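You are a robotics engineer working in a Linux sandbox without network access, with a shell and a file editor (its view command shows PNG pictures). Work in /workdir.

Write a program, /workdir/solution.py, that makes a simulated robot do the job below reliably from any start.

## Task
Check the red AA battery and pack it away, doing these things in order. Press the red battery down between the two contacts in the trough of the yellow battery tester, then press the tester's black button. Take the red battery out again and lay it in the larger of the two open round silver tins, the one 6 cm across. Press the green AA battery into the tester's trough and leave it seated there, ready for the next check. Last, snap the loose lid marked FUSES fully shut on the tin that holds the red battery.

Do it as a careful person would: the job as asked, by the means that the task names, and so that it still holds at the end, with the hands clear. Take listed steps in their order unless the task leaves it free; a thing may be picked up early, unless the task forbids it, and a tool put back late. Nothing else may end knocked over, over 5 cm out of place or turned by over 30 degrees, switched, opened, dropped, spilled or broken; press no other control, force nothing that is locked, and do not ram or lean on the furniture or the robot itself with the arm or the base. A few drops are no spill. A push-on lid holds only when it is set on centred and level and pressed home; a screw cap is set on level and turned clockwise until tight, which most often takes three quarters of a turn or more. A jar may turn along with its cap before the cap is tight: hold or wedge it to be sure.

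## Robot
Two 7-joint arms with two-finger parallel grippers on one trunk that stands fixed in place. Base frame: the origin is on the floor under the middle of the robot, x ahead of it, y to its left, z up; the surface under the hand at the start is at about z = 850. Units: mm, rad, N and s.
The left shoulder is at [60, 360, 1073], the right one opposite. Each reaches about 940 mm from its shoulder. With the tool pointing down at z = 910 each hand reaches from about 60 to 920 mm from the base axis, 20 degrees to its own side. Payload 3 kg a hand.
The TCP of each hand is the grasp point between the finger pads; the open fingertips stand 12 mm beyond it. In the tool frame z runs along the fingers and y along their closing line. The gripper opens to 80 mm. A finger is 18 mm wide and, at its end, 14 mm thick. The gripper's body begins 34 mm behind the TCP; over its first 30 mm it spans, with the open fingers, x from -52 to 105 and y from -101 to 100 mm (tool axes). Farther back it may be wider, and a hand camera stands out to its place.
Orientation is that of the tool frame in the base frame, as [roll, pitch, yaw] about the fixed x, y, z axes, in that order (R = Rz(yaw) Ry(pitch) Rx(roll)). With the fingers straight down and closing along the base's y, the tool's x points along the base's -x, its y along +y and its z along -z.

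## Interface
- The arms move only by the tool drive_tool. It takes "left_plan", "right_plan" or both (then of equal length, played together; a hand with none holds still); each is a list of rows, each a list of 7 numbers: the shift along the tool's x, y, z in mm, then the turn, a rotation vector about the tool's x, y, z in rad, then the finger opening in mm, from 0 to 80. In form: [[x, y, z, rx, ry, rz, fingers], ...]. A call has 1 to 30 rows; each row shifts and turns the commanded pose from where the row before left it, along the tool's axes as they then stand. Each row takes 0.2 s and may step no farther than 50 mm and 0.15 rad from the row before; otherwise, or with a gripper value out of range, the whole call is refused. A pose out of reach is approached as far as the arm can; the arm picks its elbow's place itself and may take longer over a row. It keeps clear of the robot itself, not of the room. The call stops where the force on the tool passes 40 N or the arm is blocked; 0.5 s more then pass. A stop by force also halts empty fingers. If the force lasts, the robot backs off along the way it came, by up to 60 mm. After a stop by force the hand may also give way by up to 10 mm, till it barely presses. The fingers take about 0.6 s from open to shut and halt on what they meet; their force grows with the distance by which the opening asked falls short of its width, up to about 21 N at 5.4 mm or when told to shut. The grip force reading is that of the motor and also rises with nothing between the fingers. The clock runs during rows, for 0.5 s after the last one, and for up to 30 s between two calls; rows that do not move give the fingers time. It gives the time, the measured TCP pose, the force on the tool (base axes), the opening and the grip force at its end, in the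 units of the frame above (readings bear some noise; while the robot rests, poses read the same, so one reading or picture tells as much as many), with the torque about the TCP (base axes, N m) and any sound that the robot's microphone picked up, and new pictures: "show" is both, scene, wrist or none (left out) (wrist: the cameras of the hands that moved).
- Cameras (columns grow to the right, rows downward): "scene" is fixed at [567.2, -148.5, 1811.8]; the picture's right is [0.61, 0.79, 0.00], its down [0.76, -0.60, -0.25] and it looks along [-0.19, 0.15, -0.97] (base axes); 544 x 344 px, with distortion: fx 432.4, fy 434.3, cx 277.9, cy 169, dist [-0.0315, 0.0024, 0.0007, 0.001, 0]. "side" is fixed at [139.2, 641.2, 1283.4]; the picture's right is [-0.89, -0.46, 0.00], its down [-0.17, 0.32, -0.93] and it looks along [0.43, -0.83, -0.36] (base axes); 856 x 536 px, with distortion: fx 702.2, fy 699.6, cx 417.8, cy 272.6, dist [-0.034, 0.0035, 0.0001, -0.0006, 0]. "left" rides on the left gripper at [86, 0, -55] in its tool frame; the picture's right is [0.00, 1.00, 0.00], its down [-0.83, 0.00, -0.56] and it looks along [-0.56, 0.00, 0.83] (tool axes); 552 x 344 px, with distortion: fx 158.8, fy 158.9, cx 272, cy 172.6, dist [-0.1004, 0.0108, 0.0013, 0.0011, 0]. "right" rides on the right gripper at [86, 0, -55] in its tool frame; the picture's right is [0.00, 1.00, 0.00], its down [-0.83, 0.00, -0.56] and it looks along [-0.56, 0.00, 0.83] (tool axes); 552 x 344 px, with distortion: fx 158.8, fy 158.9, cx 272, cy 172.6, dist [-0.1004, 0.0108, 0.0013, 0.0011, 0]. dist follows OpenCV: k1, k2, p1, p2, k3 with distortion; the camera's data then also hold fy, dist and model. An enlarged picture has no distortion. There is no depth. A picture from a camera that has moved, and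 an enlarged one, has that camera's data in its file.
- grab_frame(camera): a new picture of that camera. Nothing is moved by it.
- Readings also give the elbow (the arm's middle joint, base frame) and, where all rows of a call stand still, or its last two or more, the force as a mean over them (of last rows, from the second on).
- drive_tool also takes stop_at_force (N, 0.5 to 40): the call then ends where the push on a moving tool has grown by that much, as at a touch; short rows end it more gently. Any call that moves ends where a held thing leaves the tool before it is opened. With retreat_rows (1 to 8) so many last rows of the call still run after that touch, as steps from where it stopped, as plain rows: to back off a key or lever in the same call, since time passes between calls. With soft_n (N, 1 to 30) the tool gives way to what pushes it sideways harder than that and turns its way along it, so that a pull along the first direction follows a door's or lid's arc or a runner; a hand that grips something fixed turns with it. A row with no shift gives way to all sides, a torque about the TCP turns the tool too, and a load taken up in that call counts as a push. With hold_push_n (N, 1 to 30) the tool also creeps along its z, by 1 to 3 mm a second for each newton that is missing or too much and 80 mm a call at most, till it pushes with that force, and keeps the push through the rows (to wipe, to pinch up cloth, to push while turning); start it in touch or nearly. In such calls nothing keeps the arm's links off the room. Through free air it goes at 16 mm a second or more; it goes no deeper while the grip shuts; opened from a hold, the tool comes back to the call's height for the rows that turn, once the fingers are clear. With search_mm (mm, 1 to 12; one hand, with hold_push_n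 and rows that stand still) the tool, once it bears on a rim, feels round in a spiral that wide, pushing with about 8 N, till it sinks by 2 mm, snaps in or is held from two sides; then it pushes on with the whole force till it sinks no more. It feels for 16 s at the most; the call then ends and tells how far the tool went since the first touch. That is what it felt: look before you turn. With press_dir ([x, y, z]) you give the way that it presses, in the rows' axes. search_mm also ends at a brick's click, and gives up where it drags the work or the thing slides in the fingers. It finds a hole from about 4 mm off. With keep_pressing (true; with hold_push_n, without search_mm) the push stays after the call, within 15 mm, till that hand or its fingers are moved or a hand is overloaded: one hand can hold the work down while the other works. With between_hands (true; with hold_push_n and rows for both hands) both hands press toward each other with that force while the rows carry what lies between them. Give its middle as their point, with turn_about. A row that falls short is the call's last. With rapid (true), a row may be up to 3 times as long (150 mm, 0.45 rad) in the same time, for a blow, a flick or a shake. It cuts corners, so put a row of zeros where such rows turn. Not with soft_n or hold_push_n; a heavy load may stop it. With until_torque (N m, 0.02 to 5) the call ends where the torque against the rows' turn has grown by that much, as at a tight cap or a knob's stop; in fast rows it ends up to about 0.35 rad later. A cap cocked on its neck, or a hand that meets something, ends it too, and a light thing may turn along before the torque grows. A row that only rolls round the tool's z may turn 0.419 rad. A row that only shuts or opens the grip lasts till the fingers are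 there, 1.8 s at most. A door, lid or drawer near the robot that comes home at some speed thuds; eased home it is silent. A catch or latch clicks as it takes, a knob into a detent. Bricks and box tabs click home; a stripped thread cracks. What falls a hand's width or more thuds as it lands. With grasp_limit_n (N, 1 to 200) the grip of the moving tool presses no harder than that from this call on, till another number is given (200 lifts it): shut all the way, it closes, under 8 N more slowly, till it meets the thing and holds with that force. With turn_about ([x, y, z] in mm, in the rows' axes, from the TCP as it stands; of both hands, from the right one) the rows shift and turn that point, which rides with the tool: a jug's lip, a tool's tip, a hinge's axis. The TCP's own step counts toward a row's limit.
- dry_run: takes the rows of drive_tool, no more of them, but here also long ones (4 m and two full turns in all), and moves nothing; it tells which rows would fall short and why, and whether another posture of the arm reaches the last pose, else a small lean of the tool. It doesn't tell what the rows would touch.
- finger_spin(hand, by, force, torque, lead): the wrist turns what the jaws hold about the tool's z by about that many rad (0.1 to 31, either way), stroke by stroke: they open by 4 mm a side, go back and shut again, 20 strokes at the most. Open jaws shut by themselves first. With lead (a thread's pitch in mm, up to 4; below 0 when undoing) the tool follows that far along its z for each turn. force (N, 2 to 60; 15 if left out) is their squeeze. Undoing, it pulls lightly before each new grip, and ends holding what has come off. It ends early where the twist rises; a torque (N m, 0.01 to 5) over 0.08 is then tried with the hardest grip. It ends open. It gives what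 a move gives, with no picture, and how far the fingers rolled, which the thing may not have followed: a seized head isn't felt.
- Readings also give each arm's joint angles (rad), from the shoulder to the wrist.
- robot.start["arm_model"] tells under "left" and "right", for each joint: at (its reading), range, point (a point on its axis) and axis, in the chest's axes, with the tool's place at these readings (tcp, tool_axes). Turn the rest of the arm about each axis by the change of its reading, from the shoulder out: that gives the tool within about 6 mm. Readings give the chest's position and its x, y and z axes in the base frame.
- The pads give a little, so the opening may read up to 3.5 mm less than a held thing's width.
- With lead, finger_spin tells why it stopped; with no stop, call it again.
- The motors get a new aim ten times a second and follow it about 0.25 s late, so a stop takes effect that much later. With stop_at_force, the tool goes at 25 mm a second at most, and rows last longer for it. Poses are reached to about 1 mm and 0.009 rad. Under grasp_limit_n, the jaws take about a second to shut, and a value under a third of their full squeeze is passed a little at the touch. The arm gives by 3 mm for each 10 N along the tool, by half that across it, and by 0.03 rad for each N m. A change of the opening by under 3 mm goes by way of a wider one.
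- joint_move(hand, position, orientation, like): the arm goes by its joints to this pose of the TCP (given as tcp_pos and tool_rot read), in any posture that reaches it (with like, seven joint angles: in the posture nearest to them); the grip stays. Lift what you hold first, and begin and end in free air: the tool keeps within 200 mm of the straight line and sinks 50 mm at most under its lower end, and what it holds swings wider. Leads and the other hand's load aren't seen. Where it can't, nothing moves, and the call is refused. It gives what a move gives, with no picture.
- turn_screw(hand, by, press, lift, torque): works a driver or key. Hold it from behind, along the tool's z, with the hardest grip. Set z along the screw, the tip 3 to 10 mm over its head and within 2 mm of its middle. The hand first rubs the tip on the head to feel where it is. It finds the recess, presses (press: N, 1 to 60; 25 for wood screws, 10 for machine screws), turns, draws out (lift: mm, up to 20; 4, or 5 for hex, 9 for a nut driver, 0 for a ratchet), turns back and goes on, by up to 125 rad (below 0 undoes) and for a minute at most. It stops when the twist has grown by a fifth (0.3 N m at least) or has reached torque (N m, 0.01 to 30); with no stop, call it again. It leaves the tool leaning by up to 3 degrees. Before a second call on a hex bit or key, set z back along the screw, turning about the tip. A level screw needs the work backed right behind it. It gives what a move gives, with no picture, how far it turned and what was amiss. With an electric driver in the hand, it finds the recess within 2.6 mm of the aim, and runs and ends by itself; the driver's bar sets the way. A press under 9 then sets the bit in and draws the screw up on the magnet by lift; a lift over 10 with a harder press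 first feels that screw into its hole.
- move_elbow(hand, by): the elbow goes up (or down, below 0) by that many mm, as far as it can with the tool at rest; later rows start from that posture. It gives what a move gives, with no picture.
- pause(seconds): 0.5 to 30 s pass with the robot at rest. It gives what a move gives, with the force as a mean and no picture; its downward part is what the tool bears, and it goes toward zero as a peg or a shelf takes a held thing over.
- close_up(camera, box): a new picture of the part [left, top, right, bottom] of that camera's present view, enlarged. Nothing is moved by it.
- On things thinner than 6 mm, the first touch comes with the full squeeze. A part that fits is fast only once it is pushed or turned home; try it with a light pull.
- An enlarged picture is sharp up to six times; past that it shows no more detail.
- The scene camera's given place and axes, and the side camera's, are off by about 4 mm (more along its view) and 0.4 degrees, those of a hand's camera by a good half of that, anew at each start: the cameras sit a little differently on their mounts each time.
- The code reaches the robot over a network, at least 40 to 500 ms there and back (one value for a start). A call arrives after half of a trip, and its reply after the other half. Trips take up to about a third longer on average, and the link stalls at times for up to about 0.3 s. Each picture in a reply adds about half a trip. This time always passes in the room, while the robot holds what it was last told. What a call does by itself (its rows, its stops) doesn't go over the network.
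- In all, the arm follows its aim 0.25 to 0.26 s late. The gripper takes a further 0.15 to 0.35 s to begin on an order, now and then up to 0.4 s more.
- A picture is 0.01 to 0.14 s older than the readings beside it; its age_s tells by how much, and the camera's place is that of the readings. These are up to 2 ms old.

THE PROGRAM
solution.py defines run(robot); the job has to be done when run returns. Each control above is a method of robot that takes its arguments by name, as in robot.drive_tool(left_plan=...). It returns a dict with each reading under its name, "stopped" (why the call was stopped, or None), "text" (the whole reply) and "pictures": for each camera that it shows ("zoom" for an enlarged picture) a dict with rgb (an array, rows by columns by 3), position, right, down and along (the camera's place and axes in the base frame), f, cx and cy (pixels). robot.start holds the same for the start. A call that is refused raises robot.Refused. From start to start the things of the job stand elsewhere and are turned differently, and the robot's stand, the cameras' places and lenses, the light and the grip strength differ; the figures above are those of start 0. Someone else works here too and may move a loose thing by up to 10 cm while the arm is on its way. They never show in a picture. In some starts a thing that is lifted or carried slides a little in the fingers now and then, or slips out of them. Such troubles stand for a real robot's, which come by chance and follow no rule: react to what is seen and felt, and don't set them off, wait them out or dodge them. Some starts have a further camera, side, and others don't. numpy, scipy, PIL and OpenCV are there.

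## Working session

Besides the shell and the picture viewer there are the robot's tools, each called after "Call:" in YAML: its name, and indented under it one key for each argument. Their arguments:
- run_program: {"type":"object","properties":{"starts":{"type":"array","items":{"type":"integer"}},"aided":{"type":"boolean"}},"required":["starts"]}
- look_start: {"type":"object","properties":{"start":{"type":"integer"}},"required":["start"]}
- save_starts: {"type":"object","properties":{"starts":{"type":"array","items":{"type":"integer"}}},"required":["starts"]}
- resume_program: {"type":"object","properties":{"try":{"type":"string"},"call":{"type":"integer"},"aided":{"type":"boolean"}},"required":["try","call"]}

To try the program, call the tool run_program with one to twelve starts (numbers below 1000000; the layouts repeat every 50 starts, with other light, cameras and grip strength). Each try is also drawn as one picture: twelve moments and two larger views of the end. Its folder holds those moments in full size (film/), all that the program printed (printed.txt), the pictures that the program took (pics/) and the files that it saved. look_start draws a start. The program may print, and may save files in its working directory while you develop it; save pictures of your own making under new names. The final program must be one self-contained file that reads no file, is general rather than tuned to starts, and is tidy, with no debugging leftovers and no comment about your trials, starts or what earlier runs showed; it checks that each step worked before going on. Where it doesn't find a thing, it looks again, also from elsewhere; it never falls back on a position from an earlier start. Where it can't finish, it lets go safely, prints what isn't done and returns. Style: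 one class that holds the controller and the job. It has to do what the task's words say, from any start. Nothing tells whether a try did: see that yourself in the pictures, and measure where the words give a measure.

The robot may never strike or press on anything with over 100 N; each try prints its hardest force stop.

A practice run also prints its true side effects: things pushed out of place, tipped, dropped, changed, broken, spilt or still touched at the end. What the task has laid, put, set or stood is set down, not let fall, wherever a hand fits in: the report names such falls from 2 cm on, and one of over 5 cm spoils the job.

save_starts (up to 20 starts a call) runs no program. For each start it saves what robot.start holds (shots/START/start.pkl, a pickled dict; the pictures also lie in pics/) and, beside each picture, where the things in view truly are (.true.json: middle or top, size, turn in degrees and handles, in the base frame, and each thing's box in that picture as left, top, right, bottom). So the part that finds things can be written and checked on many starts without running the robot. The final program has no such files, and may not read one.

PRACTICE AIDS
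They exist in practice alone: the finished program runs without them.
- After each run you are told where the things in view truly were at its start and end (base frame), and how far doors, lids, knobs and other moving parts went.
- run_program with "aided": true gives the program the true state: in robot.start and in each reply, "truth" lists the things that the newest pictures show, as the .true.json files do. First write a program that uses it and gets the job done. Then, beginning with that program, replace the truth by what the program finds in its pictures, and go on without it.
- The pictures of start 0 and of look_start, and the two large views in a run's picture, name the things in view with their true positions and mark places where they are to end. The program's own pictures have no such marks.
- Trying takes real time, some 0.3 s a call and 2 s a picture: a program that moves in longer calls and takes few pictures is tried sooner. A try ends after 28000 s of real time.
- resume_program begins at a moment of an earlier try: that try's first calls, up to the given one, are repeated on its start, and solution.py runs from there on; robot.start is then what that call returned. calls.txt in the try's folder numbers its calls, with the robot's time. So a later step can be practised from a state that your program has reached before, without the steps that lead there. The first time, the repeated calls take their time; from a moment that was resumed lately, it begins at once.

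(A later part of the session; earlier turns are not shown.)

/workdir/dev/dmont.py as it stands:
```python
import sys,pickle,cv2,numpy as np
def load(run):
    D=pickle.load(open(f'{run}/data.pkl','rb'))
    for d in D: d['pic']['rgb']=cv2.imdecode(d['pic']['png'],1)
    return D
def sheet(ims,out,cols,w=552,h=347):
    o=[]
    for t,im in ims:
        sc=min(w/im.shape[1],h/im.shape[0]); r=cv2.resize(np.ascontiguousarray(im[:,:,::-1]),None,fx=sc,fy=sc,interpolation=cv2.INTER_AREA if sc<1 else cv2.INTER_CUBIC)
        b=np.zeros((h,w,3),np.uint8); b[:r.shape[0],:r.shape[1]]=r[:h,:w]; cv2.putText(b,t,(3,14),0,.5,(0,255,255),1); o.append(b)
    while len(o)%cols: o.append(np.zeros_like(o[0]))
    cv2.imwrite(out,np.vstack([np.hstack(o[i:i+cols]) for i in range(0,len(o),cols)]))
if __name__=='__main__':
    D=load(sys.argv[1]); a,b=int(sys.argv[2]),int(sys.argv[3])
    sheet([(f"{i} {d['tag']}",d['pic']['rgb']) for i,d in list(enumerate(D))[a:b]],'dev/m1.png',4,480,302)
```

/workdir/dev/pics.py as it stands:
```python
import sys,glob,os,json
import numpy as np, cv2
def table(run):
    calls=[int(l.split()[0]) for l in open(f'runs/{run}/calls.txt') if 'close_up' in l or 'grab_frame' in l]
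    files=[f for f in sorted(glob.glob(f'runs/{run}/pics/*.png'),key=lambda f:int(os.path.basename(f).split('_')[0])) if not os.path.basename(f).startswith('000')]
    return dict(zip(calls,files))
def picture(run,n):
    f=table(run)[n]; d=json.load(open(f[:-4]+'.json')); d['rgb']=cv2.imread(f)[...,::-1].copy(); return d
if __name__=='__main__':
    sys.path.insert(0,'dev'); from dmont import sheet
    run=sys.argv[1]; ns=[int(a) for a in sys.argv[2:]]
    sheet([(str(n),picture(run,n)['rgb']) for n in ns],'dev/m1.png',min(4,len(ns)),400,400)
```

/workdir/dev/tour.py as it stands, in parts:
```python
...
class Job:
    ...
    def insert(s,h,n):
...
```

```bash
cd /workdir && grep -c "heard" runs/043_start*/log.txt; cp dev/main.py dev/main_v6.py && cp dev/main.py solution.py && python3 -m py_compile solution.py && awk '{ if (length($0)>m) m=length($0) } END {print m}' solution.py; python3 -m pyflakes solution.py 2>&1 | head; grep -n "open(\|pickle\|truth" solution.py; ls runs | sed 's/.*_start//' | sort -n | uniq | tr '\n' ' '
```

```text
runs/043_start17/log.txt:0
runs/043_start2/log.txt:0
runs/043_start3/log.txt:0
runs/043_start5/log.txt:0
runs/043_start8/log.txt:0
111
python3.13: No module named pyflakes
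0 1 2 3 4 5 6 7 8 9 10 11 12 13 14 15 16 17 18 19 20 21 22 23 24 25 26 27 28 29 30 31 32 33 34 35 36 37 38 39 40 41 42 43 44 45 46 47 48 49 54 55 57 58 59 60 67 75 109 152 156 161 163 164 166 167 168 169 170 173 179 200 201 203 204 205 207 208 212 215 222 227 300 301 302 303 304 305 306 307 308 309 
```

Call:
run_program:
  starts: [310,311,312,313,314,315,316,317,318,319]

```text
start 310: the program ran to its end; ended at 219 s after 165 calls; force stops 0; side effects: none; picture: runs/044_start310/film.png
truly, at the start (base frame, mm): aa battery middle [547.0, 306.0, 857.0], turned -115.0 degrees; cell tester trough top [561.0, 120.0, 862.0], turned -90.0 degrees; cell tester test button middle [615.0, 89.0, 876.0], slid to -0.0 (shut 0.0, open 5.0); fuse tin middle [449.0, -55.0, 862.0], turned 69.0 degrees; aa battery middle [524.0, 29.0, 857.0], turned 0.0 degrees; cell tester spring contact middle [561.0, 150.0, 869.0], slid to -0.0 (shut 0.0, open 1.0); cell tester middle [594.0, 120.0, 862.0], turned -90.0 degrees; fuse tin lid middle [540.0, -160.0, 856.0], turned -90.0 degrees; cell tester plunger contact middle [561.0, 88.0, 869.0], slid to 0.0 (shut 0.0, open 7.0); aa battery middle [687.0, 400.0, 857.0], turned -82.0 degrees; kitchen scale tare button middle [714.0, 45.0, 869.0], slid to -0.0 (shut 0.0, open 2.0); kitchen scale middle [800.0, 100.0, 859.0], turned -90.0 degrees; pick-up magnet middle [690.0, -30.0, 872.0], turned -90.0 degrees; steel parts dish middle [875.0, 285.0, 871.0], turned -90.0 degrees; screw tin lid middle [830.0, 425.0, 867.0], turned -90.0 degrees; silver disc tin middle [787.0, -378.0, 871.0], turned -90.0 degrees
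truly, at the end (base frame, mm): aa battery middle [456.0, -61.0, 861.0], turned -68.0 degrees; cell tester trough top [562.0, 120.0, 862.0], turned -90.0 degrees; cell tester test button middle [616.0, 89.0, 876.0], slid to -0.0 (shut 0.0, open 5.0); fuse tin middle [456.0, -61.0, 862.0], turned 68.0 degrees; aa battery middle [562.0, 118.0, 869.0], turned -90.0 degrees; aa battery middle [687.0, 400.0, 857.0], turned -82.0 degrees; glass bowl middle [749.0, -584.0, 890.0], turned -90.0 degrees; small binder clip jaw middle [769.0, -598.0, 879.0], turned to -0.0 degrees (shut 0.0, open 38.0)
truly, parts that move: cell tester test button slides from 0 (shut) to 5 (open) mm: -0 at the start, -0 to 5 on the way, -0 at the end; cell tester spring contact slides from 0 (shut) to 1 (open) mm: -0 at the start, -0 to 0.2 on the way, -0 at the end; cell tester plunger contact slides from 0 (shut) to 7 (open) mm: 0 at the start, 0 to 5.2 on the way, 0 at the end; kitchen scale tare button slides from 0 (shut) to 2 (open) mm: -0 at the start, -0 to -0 on the way, -0 at the end; blue binder clip lever turns from 0 (shut) to 160 (open) degrees: -0 at the start, -0 to -0 on the way, -0 at the end; small binder clip jaw turns from 0 (shut) to 38 (open) degrees: -0 at the start, -0 to -0 on the way, -0 at the end
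Done: seat the red battery in the tester and press the button
Setback: red: slipped out of the fingers
Done: lay the red battery in the large tin
Done: seat the green battery in the tester
Done: snap the lid shut on the tin
Done: confirm that the green battery is still seated

start 311: the program ran to its end; ended at 230 s after 155 calls; force stops 0; side effects: none; picture: runs/044_start311/film.png
truly, at the start (base frame, mm): aa battery middle [522.0, 280.0, 857.0], turned -23.0 degrees; cell tester trough top [561.0, 70.0, 862.0], turned -90.0 degrees; cell tester test button middle [615.0, 39.0, 876.0], slid to -0.0 (shut 0.0, open 5.0); fuse tin middle [527.0, -124.0, 862.0], turned -6.0 degrees; aa battery middle [502.0, -7.0, 857.0], turned -154.0 degrees; fuse tin lid middle [540.0, -210.0, 856.0], turned -90.0 degrees; aa battery middle [687.0, 350.0, 857.0], turned -82.0 degrees; pick-up magnet middle [690.0, -80.0, 872.0], turned -90.0 degrees; cell tester middle [594.0, 70.0, 862.0], turned -90.0 degrees; cell tester plunger contact middle [561.0, 38.0, 869.0], slid to 0.0 (shut 0.0, open 7.0); kitchen scale tare button middle [714.0, -5.0, 869.0], slid to -0.0 (shut 0.0, open 2.0); screw tin lid middle [830.0, 375.0, 867.0], turned -90.0 degrees; kitchen scale middle [800.0, 50.0, 859.0], turned -90.0 degrees; steel parts dish middle [875.0, 235.0, 871.0], turned -90.0 degrees; screw tin middle [830.0, 375.0, 861.0], turned -90.0 degrees; silver disc tin middle [787.0, -428.0, 871.0], turned -90.0 degrees
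truly, at the end (base frame, mm): aa battery middle [538.0, -127.0, 861.0], turned -89.0 degrees; cell tester trough top [562.0, 70.0, 862.0], turned -90.0 degrees; cell tester test button middle [615.0, 39.0, 876.0], slid to -0.0 (shut 0.0, open 5.0); fuse tin middle [538.0, -127.0, 862.0], turned -2.0 degrees; aa battery middle [563.0, 70.0, 869.0], turned -90.0 degrees; paint brush middle [530.0, 750.0, 788.0], turned -86.0 degrees; glass bowl middle [749.0, -634.0, 890.0], turned -90.0 degrees; aa battery middle [687.0, 350.0, 857.0], turned -82.0 degrees
truly, parts that move: cell tester test button slides from 0 (shut) to 5 (open) mm: -0 at the start, -0 to 5 on the way, -0 at the end; cell tester plunger contact slides from 0 (shut) to 7 (open) mm: 0 at the start, 0 to 5.2 on the way, 0 at the end; kitchen scale tare button slides from 0 (shut) to 2 (open) mm: -0 at the start, -0 to -0 on the way, -0 at the end; cell tester spring contact slides from 0 (shut) to 1 (open) mm: -0 at the start, -0 to 0.2 on the way, -0 at the end
Done: seat the red battery in the tester and press the button
Done: lay the red battery in the large tin
Done: seat the green battery in the tester
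Done: snap the lid shut on the tin
Done: confirm that the green battery is still seated

start 312: the program ran to its end; ended at 230 s after 173 calls; force stops 0; side effects: none; picture: runs/044_start312/film.png
truly, at the start (base frame, mm): aa battery middle [630.0, 179.0, 857.0], turned -16.0 degrees; cell tester trough top [661.0, 70.0, 862.0], turned -90.0 degrees; cell tester test button middle [715.0, 39.0, 876.0], slid to -0.0 (shut 0.0, open 5.0); fuse tin middle [576.0, -116.0, 862.0], turned -138.0 degrees; aa battery middle [570.0, -24.0, 857.0], turned 29.0 degrees; cell tester spring contact middle [661.0, 100.0, 869.0], slid to -0.0 (shut 0.0, open 1.0); cell tester middle [694.0, 70.0, 862.0], turned -90.0 degrees; fuse tin lid middle [640.0, -210.0, 856.0], turned -90.0 degrees; aa battery middle [787.0, 350.0, 857.0], turned -82.0 degrees; kitchen scale tare button middle [814.0, -5.0, 869.0], slid to -0.0 (shut 0.0, open 2.0); pick-up magnet middle [790.0, -80.0, 872.0], turned -90.0 degrees; kitchen scale middle [900.0, 50.0, 859.0], turned -90.0 degrees
truly, at the end (base frame, mm): aa battery middle [581.0, -112.0, 861.0], turned -87.0 degrees; cell tester trough top [663.0, 71.0, 862.0], turned -91.0 degrees; cell tester test button middle [716.0, 39.0, 876.0], slid to -0.0 (shut 0.0, open 5.0); fuse tin middle [582.0, -111.0, 862.0], turned -135.0 degrees; aa battery middle [662.0, 71.0, 869.0], turned 89.0 degrees; paint brush middle [630.0, 750.0, 788.0], turned -86.0 degrees
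truly, parts that move: cell tester test button slides from 0 (shut) to 5 (open) mm: -0 at the start, -0 to 5 on the way, -0 at the end; cell tester spring contact slides from 0 (shut) to 1 (open) mm: -0 at the start, -0 to 0.2 on the way, -0 at the end; kitchen scale tare button slides from 0 (shut) to 2 (open) mm: -0 at the start, -0 to -0 on the way, -0 at the end; cell tester plunger contact slides from 0 (shut) to 7 (open) mm: 0 at the start, 0 to 5.2 on the way, 0 at the end; blue binder clip jaw turns from 0 (shut) to 38 (open) degrees: -0 at the start, -0 to -0 on the way, -0 at the end
Done: seat the red battery in the tester and press the button
Setback: red: slipped out of the fingers
Done: lay the red battery in the large tin
Done: seat the green battery in the tester
Done: snap the lid shut on the tin
Done: confirm that the green battery is still seated

start 313: the program ran to its end; ended at 252 s after 151 calls; force stops 0; side effects: none; picture: runs/044_start313/film.png
truly, at the start (base frame, mm): aa battery middle [590.0, 313.0, 857.0], turned 60.0 degrees; cell tester trough top [611.0, 120.0, 862.0], turned -90.0 degrees; cell tester test button middle [665.0, 89.0, 876.0], slid to -0.0 (shut 0.0, open 5.0); fuse tin middle [487.0, -142.0, 862.0], turned -163.0 degrees; aa battery middle [540.0, 37.0, 857.0], turned -76.0 degrees; fuse tin lid middle [590.0, -160.0, 856.0], turned -90.0 degrees; cell tester plunger contact middle [611.0, 88.0, 869.0], slid to 0.0 (shut 0.0, open 7.0); cell tester middle [644.0, 120.0, 862.0], turned -90.0 degrees; pick-up magnet middle [740.0, -30.0, 872.0], turned -90.0 degrees; kitchen scale tare button middle [764.0, 45.0, 869.0], slid to -0.0 (shut 0.0, open 2.0)
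truly, at the end (base frame, mm): aa battery middle [491.0, -147.0, 861.0], turned 90.0 degrees; cell tester trough top [612.0, 120.0, 862.0], turned -90.0 degrees; cell tester test button middle [666.0, 89.0, 876.0], slid to -0.0 (shut 0.0, open 5.0); fuse tin middle [492.0, -148.0, 862.0], turned -163.0 degrees; aa battery middle [613.0, 119.0, 869.0], turned -90.0 degrees; paint brush middle [580.0, 800.0, 788.0], turned -86.0 degrees; aa battery middle [737.0, 400.0, 857.0], turned -82.0 degrees
truly, parts that move: cell tester test button slides from 0 (shut) to 5 (open) mm: -0 at the start, -0 to 5 on the way, -0 at the end; cell tester plunger contact slides from 0 (shut) to 7 (open) mm: 0 at the start, 0 to 5.2 on the way, 0 at the end; kitchen scale tare button slides from 0 (shut) to 2 (open) mm: -0 at the start, -0 to -0 on the way, -0 at the end; cell tester spring contact slides from 0 (shut) to 1 (open) mm: -0 at the start, -0 to 0.2 on the way, -0 at the end; top right parts cabinet drawer slides from 0 (shut) to 125 (open) mm: 0 at the start, 0 to 0 on the way, 0 at the end
Done: seat the red battery in the tester and press the button
Done: lay the red battery in the large tin
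Done: seat the green battery in the tester
Done: snap the lid shut on the tin
Done: confirm that the green battery is still seated

start 314: the program ran to its end; ended at 210 s after 161 calls; force stops 0; side effects: none; picture: runs/044_start314/film.png
truly, at the start (base frame, mm): aa battery middle [625.0, 157.0, 857.0], turned 51.0 degrees; cell tester trough top [611.0, 20.0, 862.0], turned -90.0 degrees; cell tester test button middle [665.0, -11.0, 876.0], slid to -0.0 (shut 0.0, open 5.0); fuse tin middle [483.0, -129.0, 862.0], turned -51.0 degrees; aa battery middle [555.0, -53.0, 857.0], turned 148.0 degrees; fuse tin lid middle [590.0, -260.0, 856.0], turned -90.0 degrees; aa battery middle [737.0, 300.0, 857.0], turned -82.0 degrees; cell tester middle [644.0, 20.0, 862.0], turned -90.0 degrees; cell tester plunger contact middle [611.0, -12.0, 869.0], slid to 0.0 (shut 0.0, open 7.0); pick-up magnet middle [740.0, -130.0, 872.0], turned -90.0 degrees; screw tin lid middle [880.0, 325.0, 867.0], turned -90.0 degrees; kitchen scale tare button middle [764.0, -55.0, 869.0], slid to -0.0 (shut 0.0, open 2.0); screw tin middle [880.0, 325.0, 861.0], turned -90.0 degrees; kitchen scale middle [850.0, 0.0, 859.0], turned -90.0 degrees; steel parts dish middle [925.0, 185.0, 871.0], turned -90.0 degrees
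truly, at the end (base frame, mm): aa battery middle [491.0, -126.0, 861.0], turned 90.0 degrees; cell tester trough top [612.0, 19.0, 862.0], turned -90.0 degrees; cell tester test button middle [666.0, -12.0, 876.0], slid to -0.0 (shut 0.0, open 5.0); fuse tin middle [492.0, -127.0, 862.0], turned -51.0 degrees; aa battery middle [612.0, 19.0, 869.0], turned 89.0 degrees; paint brush middle [580.0, 700.0, 788.0], turned -86.0 degrees
truly, parts that move: cell tester test button slides from 0 (shut) to 5 (open) mm: -0 at the start, -0 to 5 on the way, -0 at the end; cell tester plunger contact slides from 0 (shut) to 7 (open) mm: 0 at the start, 0 to 5.2 on the way, 0 at the end; kitchen scale tare button slides from 0 (shut) to 2 (open) mm: -0 at the start, -0 to -0 on the way, -0 at the end; cell tester spring contact slides from 0 (shut) to 1 (open) mm: -0 at the start, -0 to 0.2 on the way, -0 at the end
Done: seat the red battery in the tester and press the button
Done: lay the red battery in the large tin
Done: seat the green battery in the tester
Done: snap the lid shut on the tin
Done: confirm that the green battery is still seated

start 315: the program ran to its end; ended at 286 s after 157 calls; force stops 0; side effects: none; picture: runs/044_start315/film.png
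truly, at the start (base frame, mm): aa battery middle [649.0, 172.0, 857.0], turned -179.0 degrees; cell tester trough top [661.0, 70.0, 862.0], turned -90.0 degrees; cell tester test button middle [715.0, 39.0, 876.0], slid to -0.0 (shut 0.0, open 5.0); fuse tin middle [654.0, -316.0, 862.0], turned -65.0 degrees; aa battery middle [575.0, 5.0, 857.0], turned 87.0 degrees; fuse tin lid middle [640.0, -210.0, 856.0], turned -90.0 degrees; cell tester plunger contact middle [661.0, 38.0, 869.0], slid to 0.0 (shut 0.0, open 7.0); cell tester middle [694.0, 70.0, 862.0], turned -90.0 degrees; kitchen scale tare button middle [814.0, -5.0, 869.0], slid to -0.0 (shut 0.0, open 2.0); pick-up magnet middle [790.0, -80.0, 872.0], turned -90.0 degrees; silver disc tin middle [887.0, -428.0, 871.0], turned -90.0 degrees
truly, at the end (base frame, mm): aa battery middle [661.0, -316.0, 861.0], turned 88.0 degrees; cell tester trough top [662.0, 70.0, 862.0], turned -90.0 degrees; cell tester test button middle [716.0, 39.0, 876.0], slid to -0.0 (shut 0.0, open 5.0); fuse tin middle [661.0, -315.0, 862.0], turned -67.0 degrees; aa battery middle [662.0, 71.0, 869.0], turned 90.0 degrees; fuse tin lid middle [661.0, -315.0, 870.0], turned -102.0 degrees; paint brush middle [630.0, 750.0, 788.0], turned -86.0 degrees
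truly, parts that move: cell tester test button slides from 0 (shut) to 5 (open) mm: -0 at the start, -0 to 5 on the way, -0 at the end; cell tester plunger contact slides from 0 (shut) to 7 (open) mm: 0 at the start, 0 to 5.2 on the way, 0 at the end; kitchen scale tare button slides from 0 (shut) to 2 (open) mm: -0 at the start, -0 to -0 on the way, -0 at the end; cell tester spring contact slides from 0 (shut) to 1 (open) mm: -0 at the start, -0 to 0.2 on the way, -0 at the end; blue binder clip jaw turns from 0 (shut) to 38 (open) degrees: -0 at the start, -0 to -0 on the way, -0 at the end; small binder clip jaw turns from 0 (shut) to 38 (open) degrees: -0 at the start, -0 to -0 on the way, -0 at the end; small binder clip jaw turns from 0 (shut) to 38 (open) degrees: -0 at the start, -0 to -0 on the way, -0 at the end
Done: seat the red battery in the tester and press the button
Done: lay the red battery in the large tin
Done: seat the green battery in the tester
Done: snap the lid shut on the tin
Done: confirm that the green battery is still seated

start 316: the program ran to its end; ended at 241 s after 162 calls; force stops 0; side effects: none; picture: runs/044_start316/film.png
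truly, at the start (base frame, mm): aa battery middle [589.0, 166.0, 857.0], turned 15.0 degrees; cell tester trough top [611.0, 20.0, 862.0], turned -90.0 degrees; cell tester test button middle [665.0, -11.0, 876.0], slid to -0.0 (shut 0.0, open 5.0); fuse tin middle [558.0, -127.0, 862.0], turned 176.0 degrees; aa battery middle [519.0, -47.0, 857.0], turned -102.0 degrees; fuse tin lid middle [590.0, -260.0, 856.0], turned -90.0 degrees; cell tester spring contact middle [611.0, 50.0, 869.0], slid to -0.0 (shut 0.0, open 1.0); aa battery middle [737.0, 300.0, 857.0], turned -82.0 degrees; cell tester middle [644.0, 20.0, 862.0], turned -90.0 degrees; pick-up magnet middle [740.0, -130.0, 872.0], turned -90.0 degrees; kitchen scale tare button middle [764.0, -55.0, 869.0], slid to -0.0 (shut 0.0, open 2.0); screw tin lid middle [880.0, 325.0, 867.0], turned -90.0 degrees; kitchen scale middle [850.0, 0.0, 859.0], turned -90.0 degrees; screw tin middle [880.0, 325.0, 861.0], turned -90.0 degrees; steel parts dish middle [925.0, 185.0, 871.0], turned -90.0 degrees; silver disc tin middle [837.0, -478.0, 871.0], turned -90.0 degrees
truly, at the end (base frame, mm): aa battery middle [565.0, -124.0, 861.0], turned -90.0 degrees; cell tester trough top [613.0, 19.0, 862.0], turned -90.0 degrees; cell tester test button middle [667.0, -12.0, 876.0], slid to -0.0 (shut 0.0, open 5.0); fuse tin middle [563.0, -124.0, 862.0], turned 177.0 degrees; aa battery middle [615.0, 19.0, 869.0], turned -90.0 degrees; paint brush middle [580.0, 700.0, 788.0], turned -86.0 degrees
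truly, parts that move: cell tester test button slides from 0 (shut) to 5 (open) mm: -0 at the start, -0 to 5 on the way, -0 at the end; cell tester spring contact slides from 0 (shut) to 1 (open) mm: -0 at the start, -0 to 0.2 on the way, -0 at the end; kitchen scale tare button slides from 0 (shut) to 2 (open) mm: -0 at the start, -0 to -0 on the way, -0 at the end; cell tester plunger contact slides from 0 (shut) to 7 (open) mm: 0 at the start, 0 to 5.2 on the way, 0 at the end
Done: seat the red battery in the tester and press the button
Done: lay the red battery in the large tin
Done: seat the green battery in the tester
Done: snap the lid shut on the tin
Done: confirm that the green battery is still seated

start 317: the program ran to its end; ended at 221 s after 160 calls; force stops 0; side effects: none; picture: runs/044_start317/film.png
truly, at the start (base frame, mm): aa battery middle [661.0, 202.0, 857.0], turned -133.0 degrees; cell tester trough top [661.0, 70.0, 862.0], turned -90.0 degrees; cell tester test button middle [715.0, 39.0, 876.0], slid to -0.0 (shut 0.0, open 5.0); fuse tin middle [765.0, -172.0, 862.0], turned 178.0 degrees; aa battery middle [593.0, 10.0, 857.0], turned 7.0 degrees; cell tester spring contact middle [661.0, 100.0, 869.0], slid to -0.0 (shut 0.0, open 1.0); cell tester middle [694.0, 70.0, 862.0], turned -90.0 degrees; fuse tin lid middle [640.0, -210.0, 856.0], turned -90.0 degrees; kitchen scale tare button middle [814.0, -5.0, 869.0], slid to -0.0 (shut 0.0, open 2.0); pick-up magnet middle [790.0, -80.0, 872.0], turned -90.0 degrees; aa battery middle [787.0, 350.0, 857.0], turned -82.0 degrees; kitchen scale middle [900.0, 50.0, 859.0], turned -90.0 degrees
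truly, at the end (base frame, mm): aa battery middle [771.0, -171.0, 861.0], turned -89.0 degrees; cell tester trough top [662.0, 70.0, 862.0], turned -90.0 degrees; cell tester test button middle [716.0, 39.0, 876.0], slid to -0.0 (shut 0.0, open 5.0); fuse tin middle [773.0, -171.0, 862.0], turned 178.0 degrees; aa battery middle [662.0, 72.0, 869.0], turned 90.0 degrees; paint brush middle [630.0, 750.0, 788.0], turned -86.0 degrees
truly, parts that move: cell tester test button slides from 0 (shut) to 5 (open) mm: -0 at the start, -0 to 5 on the way, -0 at the end; cell tester spring contact slides from 0 (shut) to 1 (open) mm: -0 at the start, -0 to 0.2 on the way, -0 at the end; kitchen scale tare button slides from 0 (shut) to 2 (open) mm: -0 at the start, -0 to -0 on the way, -0 at the end; cell tester plunger contact slides from 0 (shut) to 7 (open) mm: 0 at the start, 0 to 5.2 on the way, 0 at the end; blue binder clip jaw turns from 0 (shut) to 38 (open) degrees: -0 at the start, -0 to -0 on the way, -0 at the end; blue binder clip lever turns from 0 (shut) to 160 (open) degrees: -0 at the start, -0 to -0 on the way, -0 at the end; blue binder clip lever turns from 0 (shut) to 160 (open) degrees: -0 at the start, -0 to -0 on the way, -0 at the end
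Done: seat the red battery in the tester and press the button
Done: lay the red battery in the large tin
Done: seat the green battery in the tester
Done: snap the lid shut on the tin
Done: confirm that the green battery is still seated

start 318: the program ran to its end; ended at 237 s after 158 calls; force stops 0; side effects: none; picture: runs/044_start318/film.png
truly, at the start (base frame, mm): aa battery middle [590.0, 273.0, 857.0], turned -175.0 degrees; cell tester trough top [611.0, 120.0, 862.0], turned -90.0 degrees; cell tester test button middle [665.0, 89.0, 876.0], slid to -0.0 (shut 0.0, open 5.0); fuse tin middle [697.0, -117.0, 862.0], turned 173.0 degrees; aa battery middle [539.0, 55.0, 857.0], turned 102.0 degrees; fuse tin lid middle [590.0, -160.0, 856.0], turned -90.0 degrees; cell tester spring contact middle [611.0, 150.0, 869.0], slid to -0.0 (shut 0.0, open 1.0); cell tester middle [644.0, 120.0, 862.0], turned -90.0 degrees; pick-up magnet middle [740.0, -30.0, 872.0], turned -90.0 degrees; aa battery middle [737.0, 400.0, 857.0], turned -82.0 degrees; silver disc tin middle [837.0, -378.0, 871.0], turned -90.0 degrees; kitchen scale tare button middle [764.0, 45.0, 869.0], slid to -0.0 (shut 0.0, open 2.0)
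truly, at the end (base frame, mm): aa battery middle [707.0, -116.0, 861.0], turned 88.0 degrees; cell tester trough top [612.0, 120.0, 862.0], turned -90.0 degrees; cell tester test button middle [666.0, 89.0, 876.0], slid to -0.0 (shut 0.0, open 5.0); fuse tin middle [705.0, -116.0, 862.0], turned 172.0 degrees; aa battery middle [612.0, 120.0, 869.0], turned 90.0 degrees; paint brush middle [580.0, 800.0, 788.0], turned -86.0 degrees; aa battery middle [737.0, 400.0, 857.0], turned -82.0 degrees
truly, parts that move: cell tester test button slides from 0 (shut) to 5 (open) mm: -0 at the start, -0 to 5 on the way, -0 at the end; cell tester spring contact slides from 0 (shut) to 1 (open) mm: -0 at the start, -0 to 0.2 on the way, -0 at the end; kitchen scale tare button slides from 0 (shut) to 2 (open) mm: -0 at the start, -0 to -0 on the way, -0 at the end; cell tester plunger contact slides from 0 (shut) to 7 (open) mm: 0 at the start, 0 to 5.2 on the way, 0 at the end; blue binder clip jaw turns from 0 (shut) to 38 (open) degrees: -0 at the start, -0 to -0 on the way, -0 at the end; blue binder clip lever turns from 0 (shut) to 160 (open) degrees: -0 at the start, -0 to -0 on the way, -0 at the end; blue binder clip lever turns from 0 (shut) to 160 (open) degrees: -0 at the start, -0 to -0 on the way, -0 at the end; blue binder clip lever turns from 0 (shut) to 160 (open) degrees: -0 at the start, -0 to -0 on the way, -0 at the end
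Done: seat the red battery in the tester and press the button
Done: lay the red battery in the large tin
Done: seat the green battery in the tester
Done: snap the lid shut on the tin
Done: confirm that the green battery is still seated

start 319: the program ran to its end; ended at 216 s after 162 calls; force stops 0; side effects: none; picture: runs/044_start319/film.png
truly, at the start (base frame, mm): aa battery middle [552.0, 117.0, 857.0], turned 155.0 degrees; cell tester trough top [561.0, 20.0, 862.0], turned -90.0 degrees; cell tester test button middle [615.0, -11.0, 876.0], slid to -0.0 (shut 0.0, open 5.0); fuse tin middle [642.0, -251.0, 862.0], turned 1.0 degrees; aa battery middle [487.0, -41.0, 857.0], turned -55.0 degrees; fuse tin lid middle [540.0, -260.0, 856.0], turned -90.0 degrees; cell tester spring contact middle [561.0, 50.0, 869.0], slid to -0.0 (shut 0.0, open 1.0); pick-up magnet middle [690.0, -130.0, 872.0], turned -90.0 degrees; cell tester middle [594.0, 20.0, 862.0], turned -90.0 degrees; silver disc tin middle [787.0, -478.0, 871.0], turned -90.0 degrees; aa battery middle [687.0, 300.0, 857.0], turned -82.0 degrees; kitchen scale tare button middle [714.0, -55.0, 869.0], slid to -0.0 (shut 0.0, open 2.0); plywood base board middle [868.0, -545.0, 856.0], turned -85.0 degrees; kitchen scale middle [800.0, 0.0, 859.0], turned -90.0 degrees
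truly, at the end (base frame, mm): aa battery middle [645.0, -251.0, 861.0], turned 90.0 degrees; cell tester trough top [562.0, 21.0, 862.0], turned -90.0 degrees; cell tester test button middle [616.0, -11.0, 876.0], slid to -0.0 (shut 0.0, open 5.0); fuse tin middle [648.0, -250.0, 862.0], turned 1.0 degrees; aa battery middle [563.0, 19.0, 869.0], turned -91.0 degrees; paint brush middle [530.0, 700.0, 788.0], turned -86.0 degrees; glass bowl middle [749.0, -684.0, 890.0], turned -90.0 degrees
truly, parts that move: cell tester test button slides from 0 (shut) to 5 (open) mm: -0 at the start, -0 to 5 on the way, -0 at the end; cell tester spring contact slides from 0 (shut) to 1 (open) mm: -0 at the start, -0 to 0.2 on the way, -0 at the end; kitchen scale tare button slides from 0 (shut) to 2 (open) mm: -0 at the start, -0 to -0 on the way, -0 at the end; cell tester plunger contact slides from 0 (shut) to 7 (open) mm: 0 at the start, 0 to 5.2 on the way, 0 at the end; blue binder clip jaw turns from 0 (shut) to 38 (open) degrees: -0 at the start, -0 to -0 on the way, -0 at the end; blue binder clip lever turns from 0 (shut) to 160 (open) degrees: -0 at the start, -0 to -0 on the way, -0 at the end; blue binder clip lever turns from 0 (shut) to 160 (open) degrees: -0 at the start, -0 to -0 on the way, -0 at the end; blue binder clip lever turns from 0 (shut) to 160 (open) degrees: -0 at the start, -0 to -0 on the way, -0 at the end
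Done: seat the red battery in the tester and press the button
Done: lay the red battery in the large tin
Done: seat the green battery in the tester
Done: snap the lid shut on the tin
Done: confirm that the green battery is still seated
```

```bash
cd /workdir && cmp solution.py dev/main_v6.py && echo same && cat dev/ends.py && python3 dev/ends.py 044; for d in runs/044_start*; do echo $d $(grep -c "snap" $d/calls.txt) $(grep -o "heard[^|]*" $d/calls.txt | tr '\n' ';' | cut -c1-250); done; head -3 runs/044_start310/calls.txt | cut -c1-300
```

```text
same
import sys,glob; sys.path.insert(0,'dev')
import pics,cv2,numpy as np
from dmont import sheet
items=[]
for r in sorted(glob.glob(f'runs/{sys.argv[1]}_*')):
    r=r.split('/')[1]
    if 'NOT done' in open(f'runs/{r}/printed.txt').read(): continue
    T=pics.table(r); ns=sorted(T)
    items+=[(r[4:]+' lid',pics.picture(r,ns[-4])['rgb']),(r[4:]+' green',pics.picture(r,ns[-2])['rgb'])]
sheet(items,'dev/m1.png',6,260,170)
runs/044_start310 0
runs/044_start311 0
runs/044_start312 0
runs/044_start313 0
runs/044_start314 0
runs/044_start315 0
runs/044_start316 0
runs/044_start317 0
runs/044_start318 0
runs/044_start319 0
1 0.1 s grab_frame
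2 0.6 s close_up
3 2.2 s close_up
```

View /workdir/dev/m1.png

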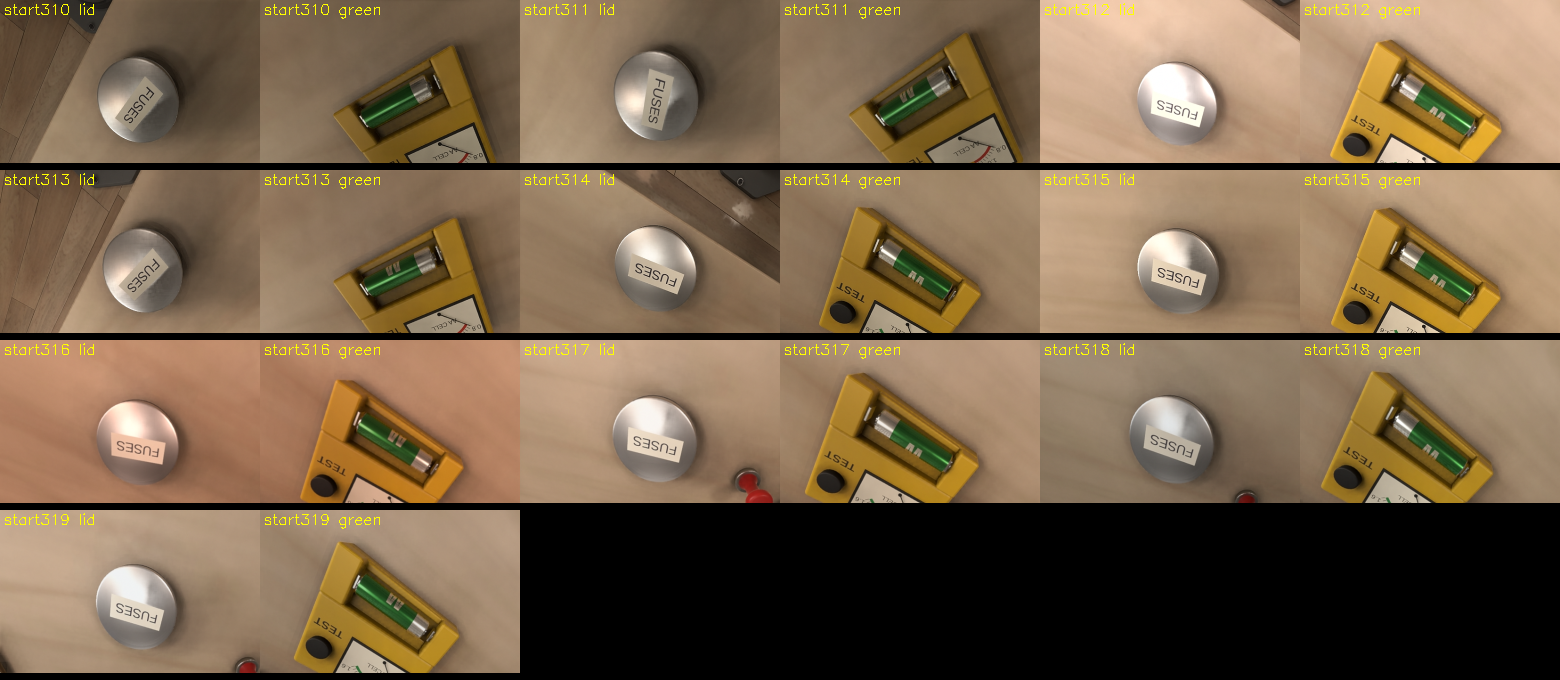

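View /workdir/runs/044_start310/film.png

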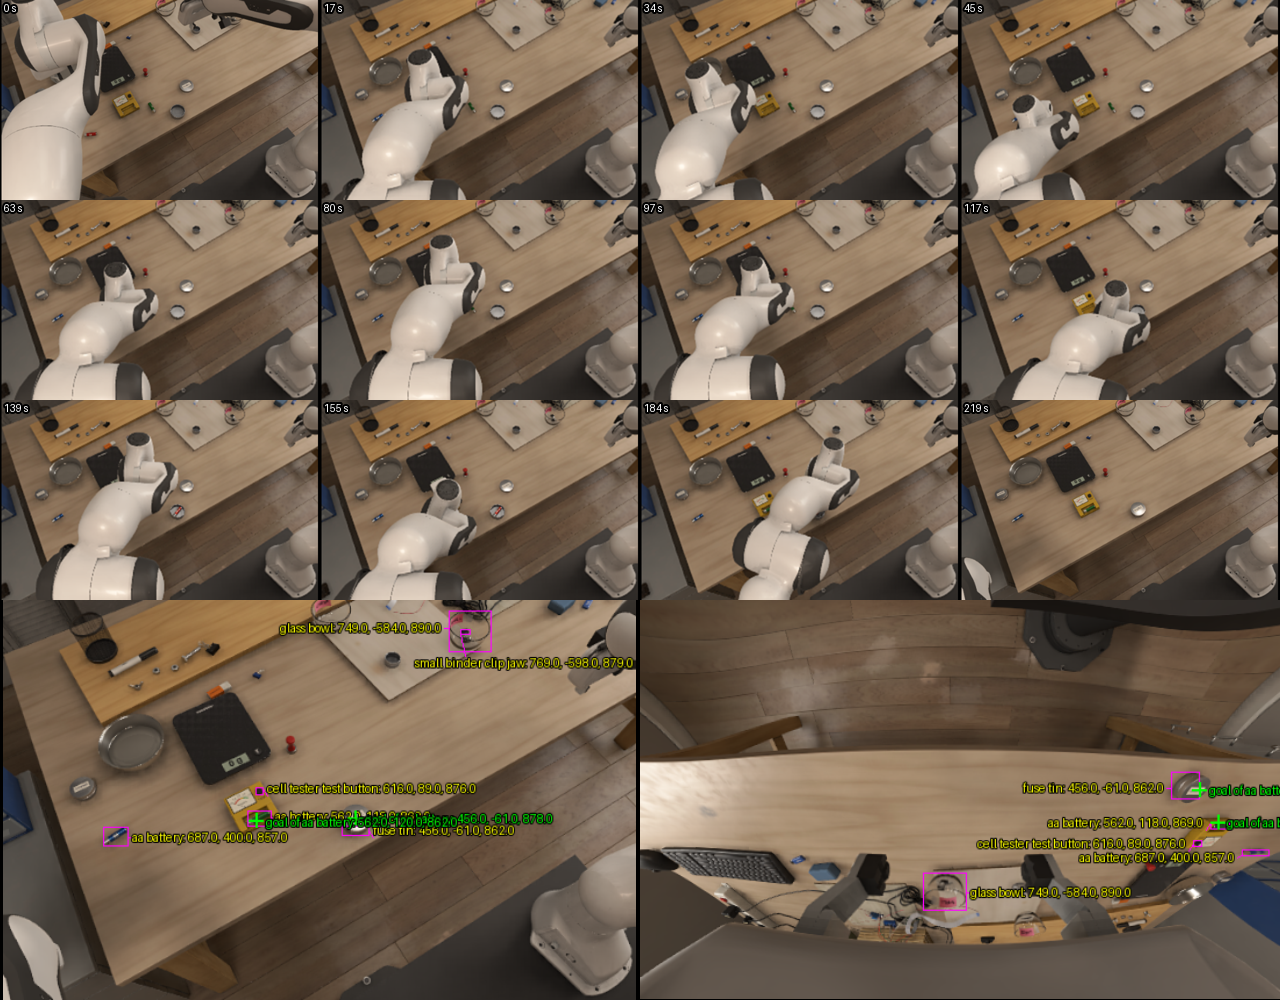

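View /workdir/runs/044_start312/film.png

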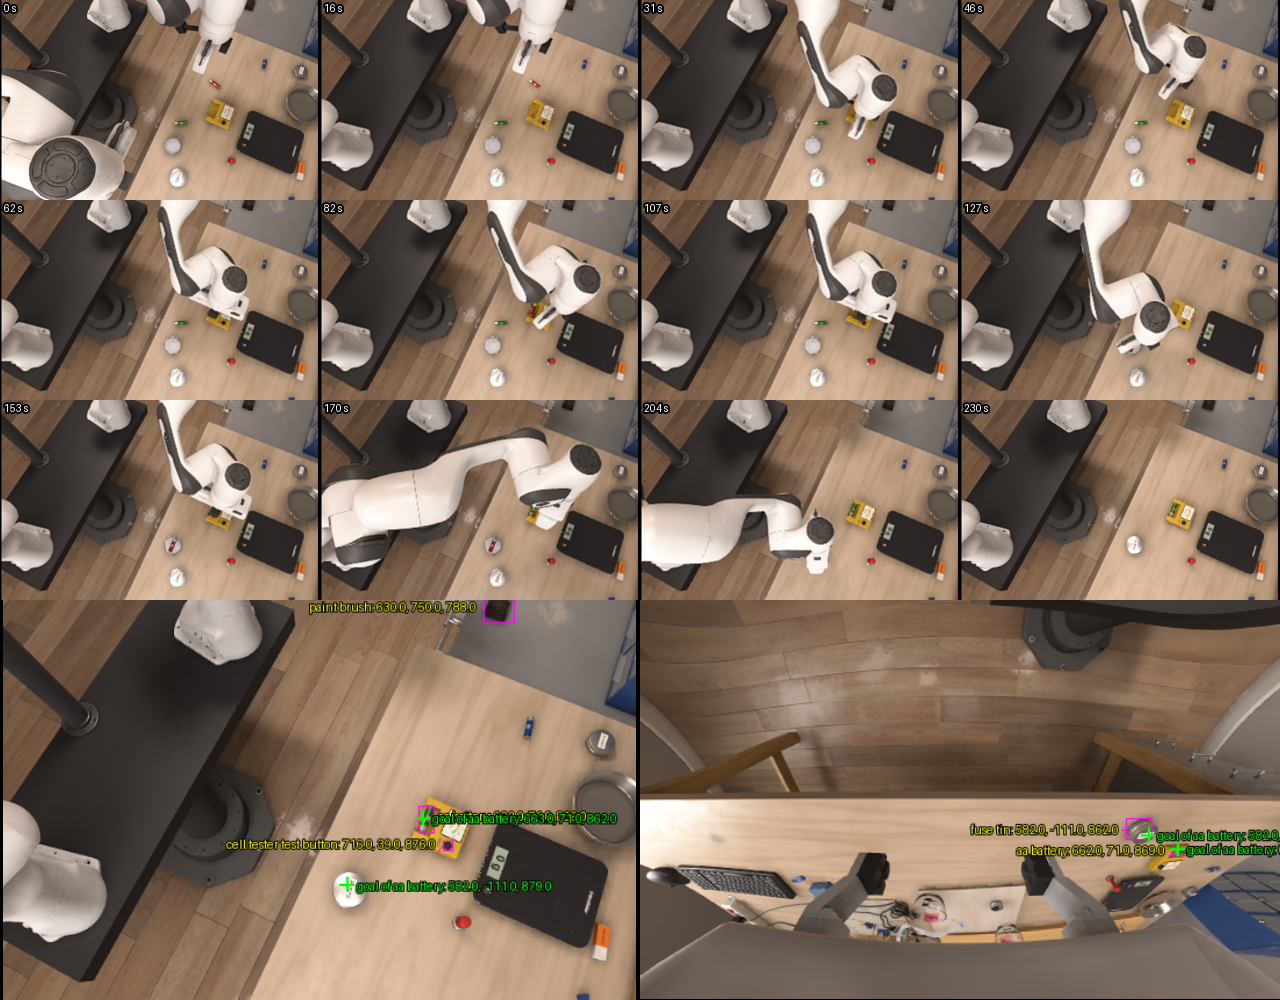

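```bash
cd /workdir && ls runs/044_start310/film; cat runs/044_start310/printed.txt; cat dev/pics.py
```

```text
00_0s.png
01_17s.png
02_34s.png
03_45s.png
04_63s.png
05_80s.png
06_97s.png
07_117s.png
08_139s.png
09_155s.png
10_184s.png
11_219s.png
Done: seat the red battery in the tester and press the button
Setback: red: slipped out of the fingers
Done: lay the red battery in the large tin
Done: seat the green battery in the tester
Done: snap the lid shut on the tin
Done: confirm that the green battery is still seated
import sys,glob,os,json
import numpy as np, cv2
def table(run):
    calls=[int(l.split()[0]) for l in open(f'runs/{run}/calls.txt') if 'close_up' in l or 'grab_frame' in l]
    files=[f for f in sorted(glob.glob(f'runs/{run}/pics/*.png'),key=lambda f:int(os.path.basename(f).split('_')[0])) if not os.path.basename(f).startswith('000')]
    return dict(zip(calls,files))
def picture(run,n):
    f=table(run)[n]; d=json.load(open(f[:-4]+'.json')); d['rgb']=cv2.imread(f)[...,::-1].copy(); return d
if __name__=='__main__':
    sys.path.insert(0,'dev'); from dmont import sheet
    run=sys.argv[1]; ns=[int(a) for a in sys.argv[2:]]
    sheet([(str(n),picture(run,n)['rgb']) for n in ns],'dev/m1.png',min(4,len(ns)),400,400)
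```

```bash
cd /workdir && for s in 310 312; do echo == $s; sed -n 58,100p runs/044_start$s/calls.txt | tr '\n' ';'; echo; done; python3 - <<'E'
import sys; sys.path.insert(0,'dev')
import pics
from dmont import sheet
items=[]
for r in ('044_start310','044_start312'):
    T=pics.table(r)
    ns=[n for n in sorted(T) if 58<=n<=105][:18]
    items+=[(r[9:]+' '+str(n),pics.picture(r,n)['rgb']) for n in ns]
sheet(items,'dev/m1.png',6,260,170)
E
```

```text
== 310
58 69.8 s close_up;59 71.4 s drive_tool;60 74.6 s drive_tool;61 76.0 s drive_tool;62 77.0 s drive_tool;63 79.6 s drive_tool;64 79.8 s close_up;65 81.6 s drive_tool;66 81.7 s close_up;67 82.0 s close_up;68 85.1 s drive_tool;69 85.2 s close_up;70 89.8 s drive_tool;71 91.0 s drive_tool;72 92.5 s drive_tool;73 94.2 s drive_tool;74 95.4 s drive_tool;75 96.6 s drive_tool;76 97.9 s drive_tool;77 98.0 s close_up;78 100.2 s drive_tool;79 101.2 s drive_tool;80 101.3 s grab_frame;81 101.8 s close_up;82 103.5 s close_up;83 104.8 s close_up;84 107.6 s drive_tool;85 107.7 s close_up;86 109.7 s drive_tool;87 109.8 s close_up;88 110.1 s close_up;89 112.0 s drive_tool;90 112.1 s close_up;91 117.0 s drive_tool;92 118.0 s drive_tool;93 120.2 s drive_tool;94 120.3 s close_up;95 121.5 s drive_tool;96 121.6 s close_up;97 122.7 s drive_tool;98 122.8 s close_up;99 124.0 s drive_tool;100 127.4 s drive_tool;
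== 312
58 66.8 s drive_tool;59 68.0 s drive_tool;60 69.0 s drive_tool;61 70.6 s drive_tool;62 70.7 s close_up;63 70.8 s close_up;64 72.3 s drive_tool;65 75.5 s drive_tool;66 76.8 s drive_tool;67 77.8 s drive_tool;68 80.4 s drive_tool;69 80.5 s close_up;70 82.4 s drive_tool;71 82.5 s close_up;72 82.7 s close_up;73 85.7 s drive_tool;74 85.8 s close_up;75 90.4 s drive_tool;76 91.6 s drive_tool;77 93.0 s drive_tool;78 93.9 s drive_tool;79 94.0 s grab_frame;80 94.4 s close_up;81 97.3 s drive_tool;82 97.4 s close_up;83 99.3 s drive_tool;84 99.4 s close_up;85 99.7 s close_up;86 102.1 s drive_tool;87 102.2 s close_up;88 107.1 s drive_tool;89 108.3 s drive_tool;90 111.7 s drive_tool;91 111.8 s close_up;92 112.8 s drive_tool;93 112.9 s close_up;94 114.0 s drive_tool;95 117.2 s drive_tool;96 118.2 s drive_tool;97 119.7 s drive_tool;98 121.1 s drive_tool;99 123.2 s drive_tool;100 123.3 s close_up;
```

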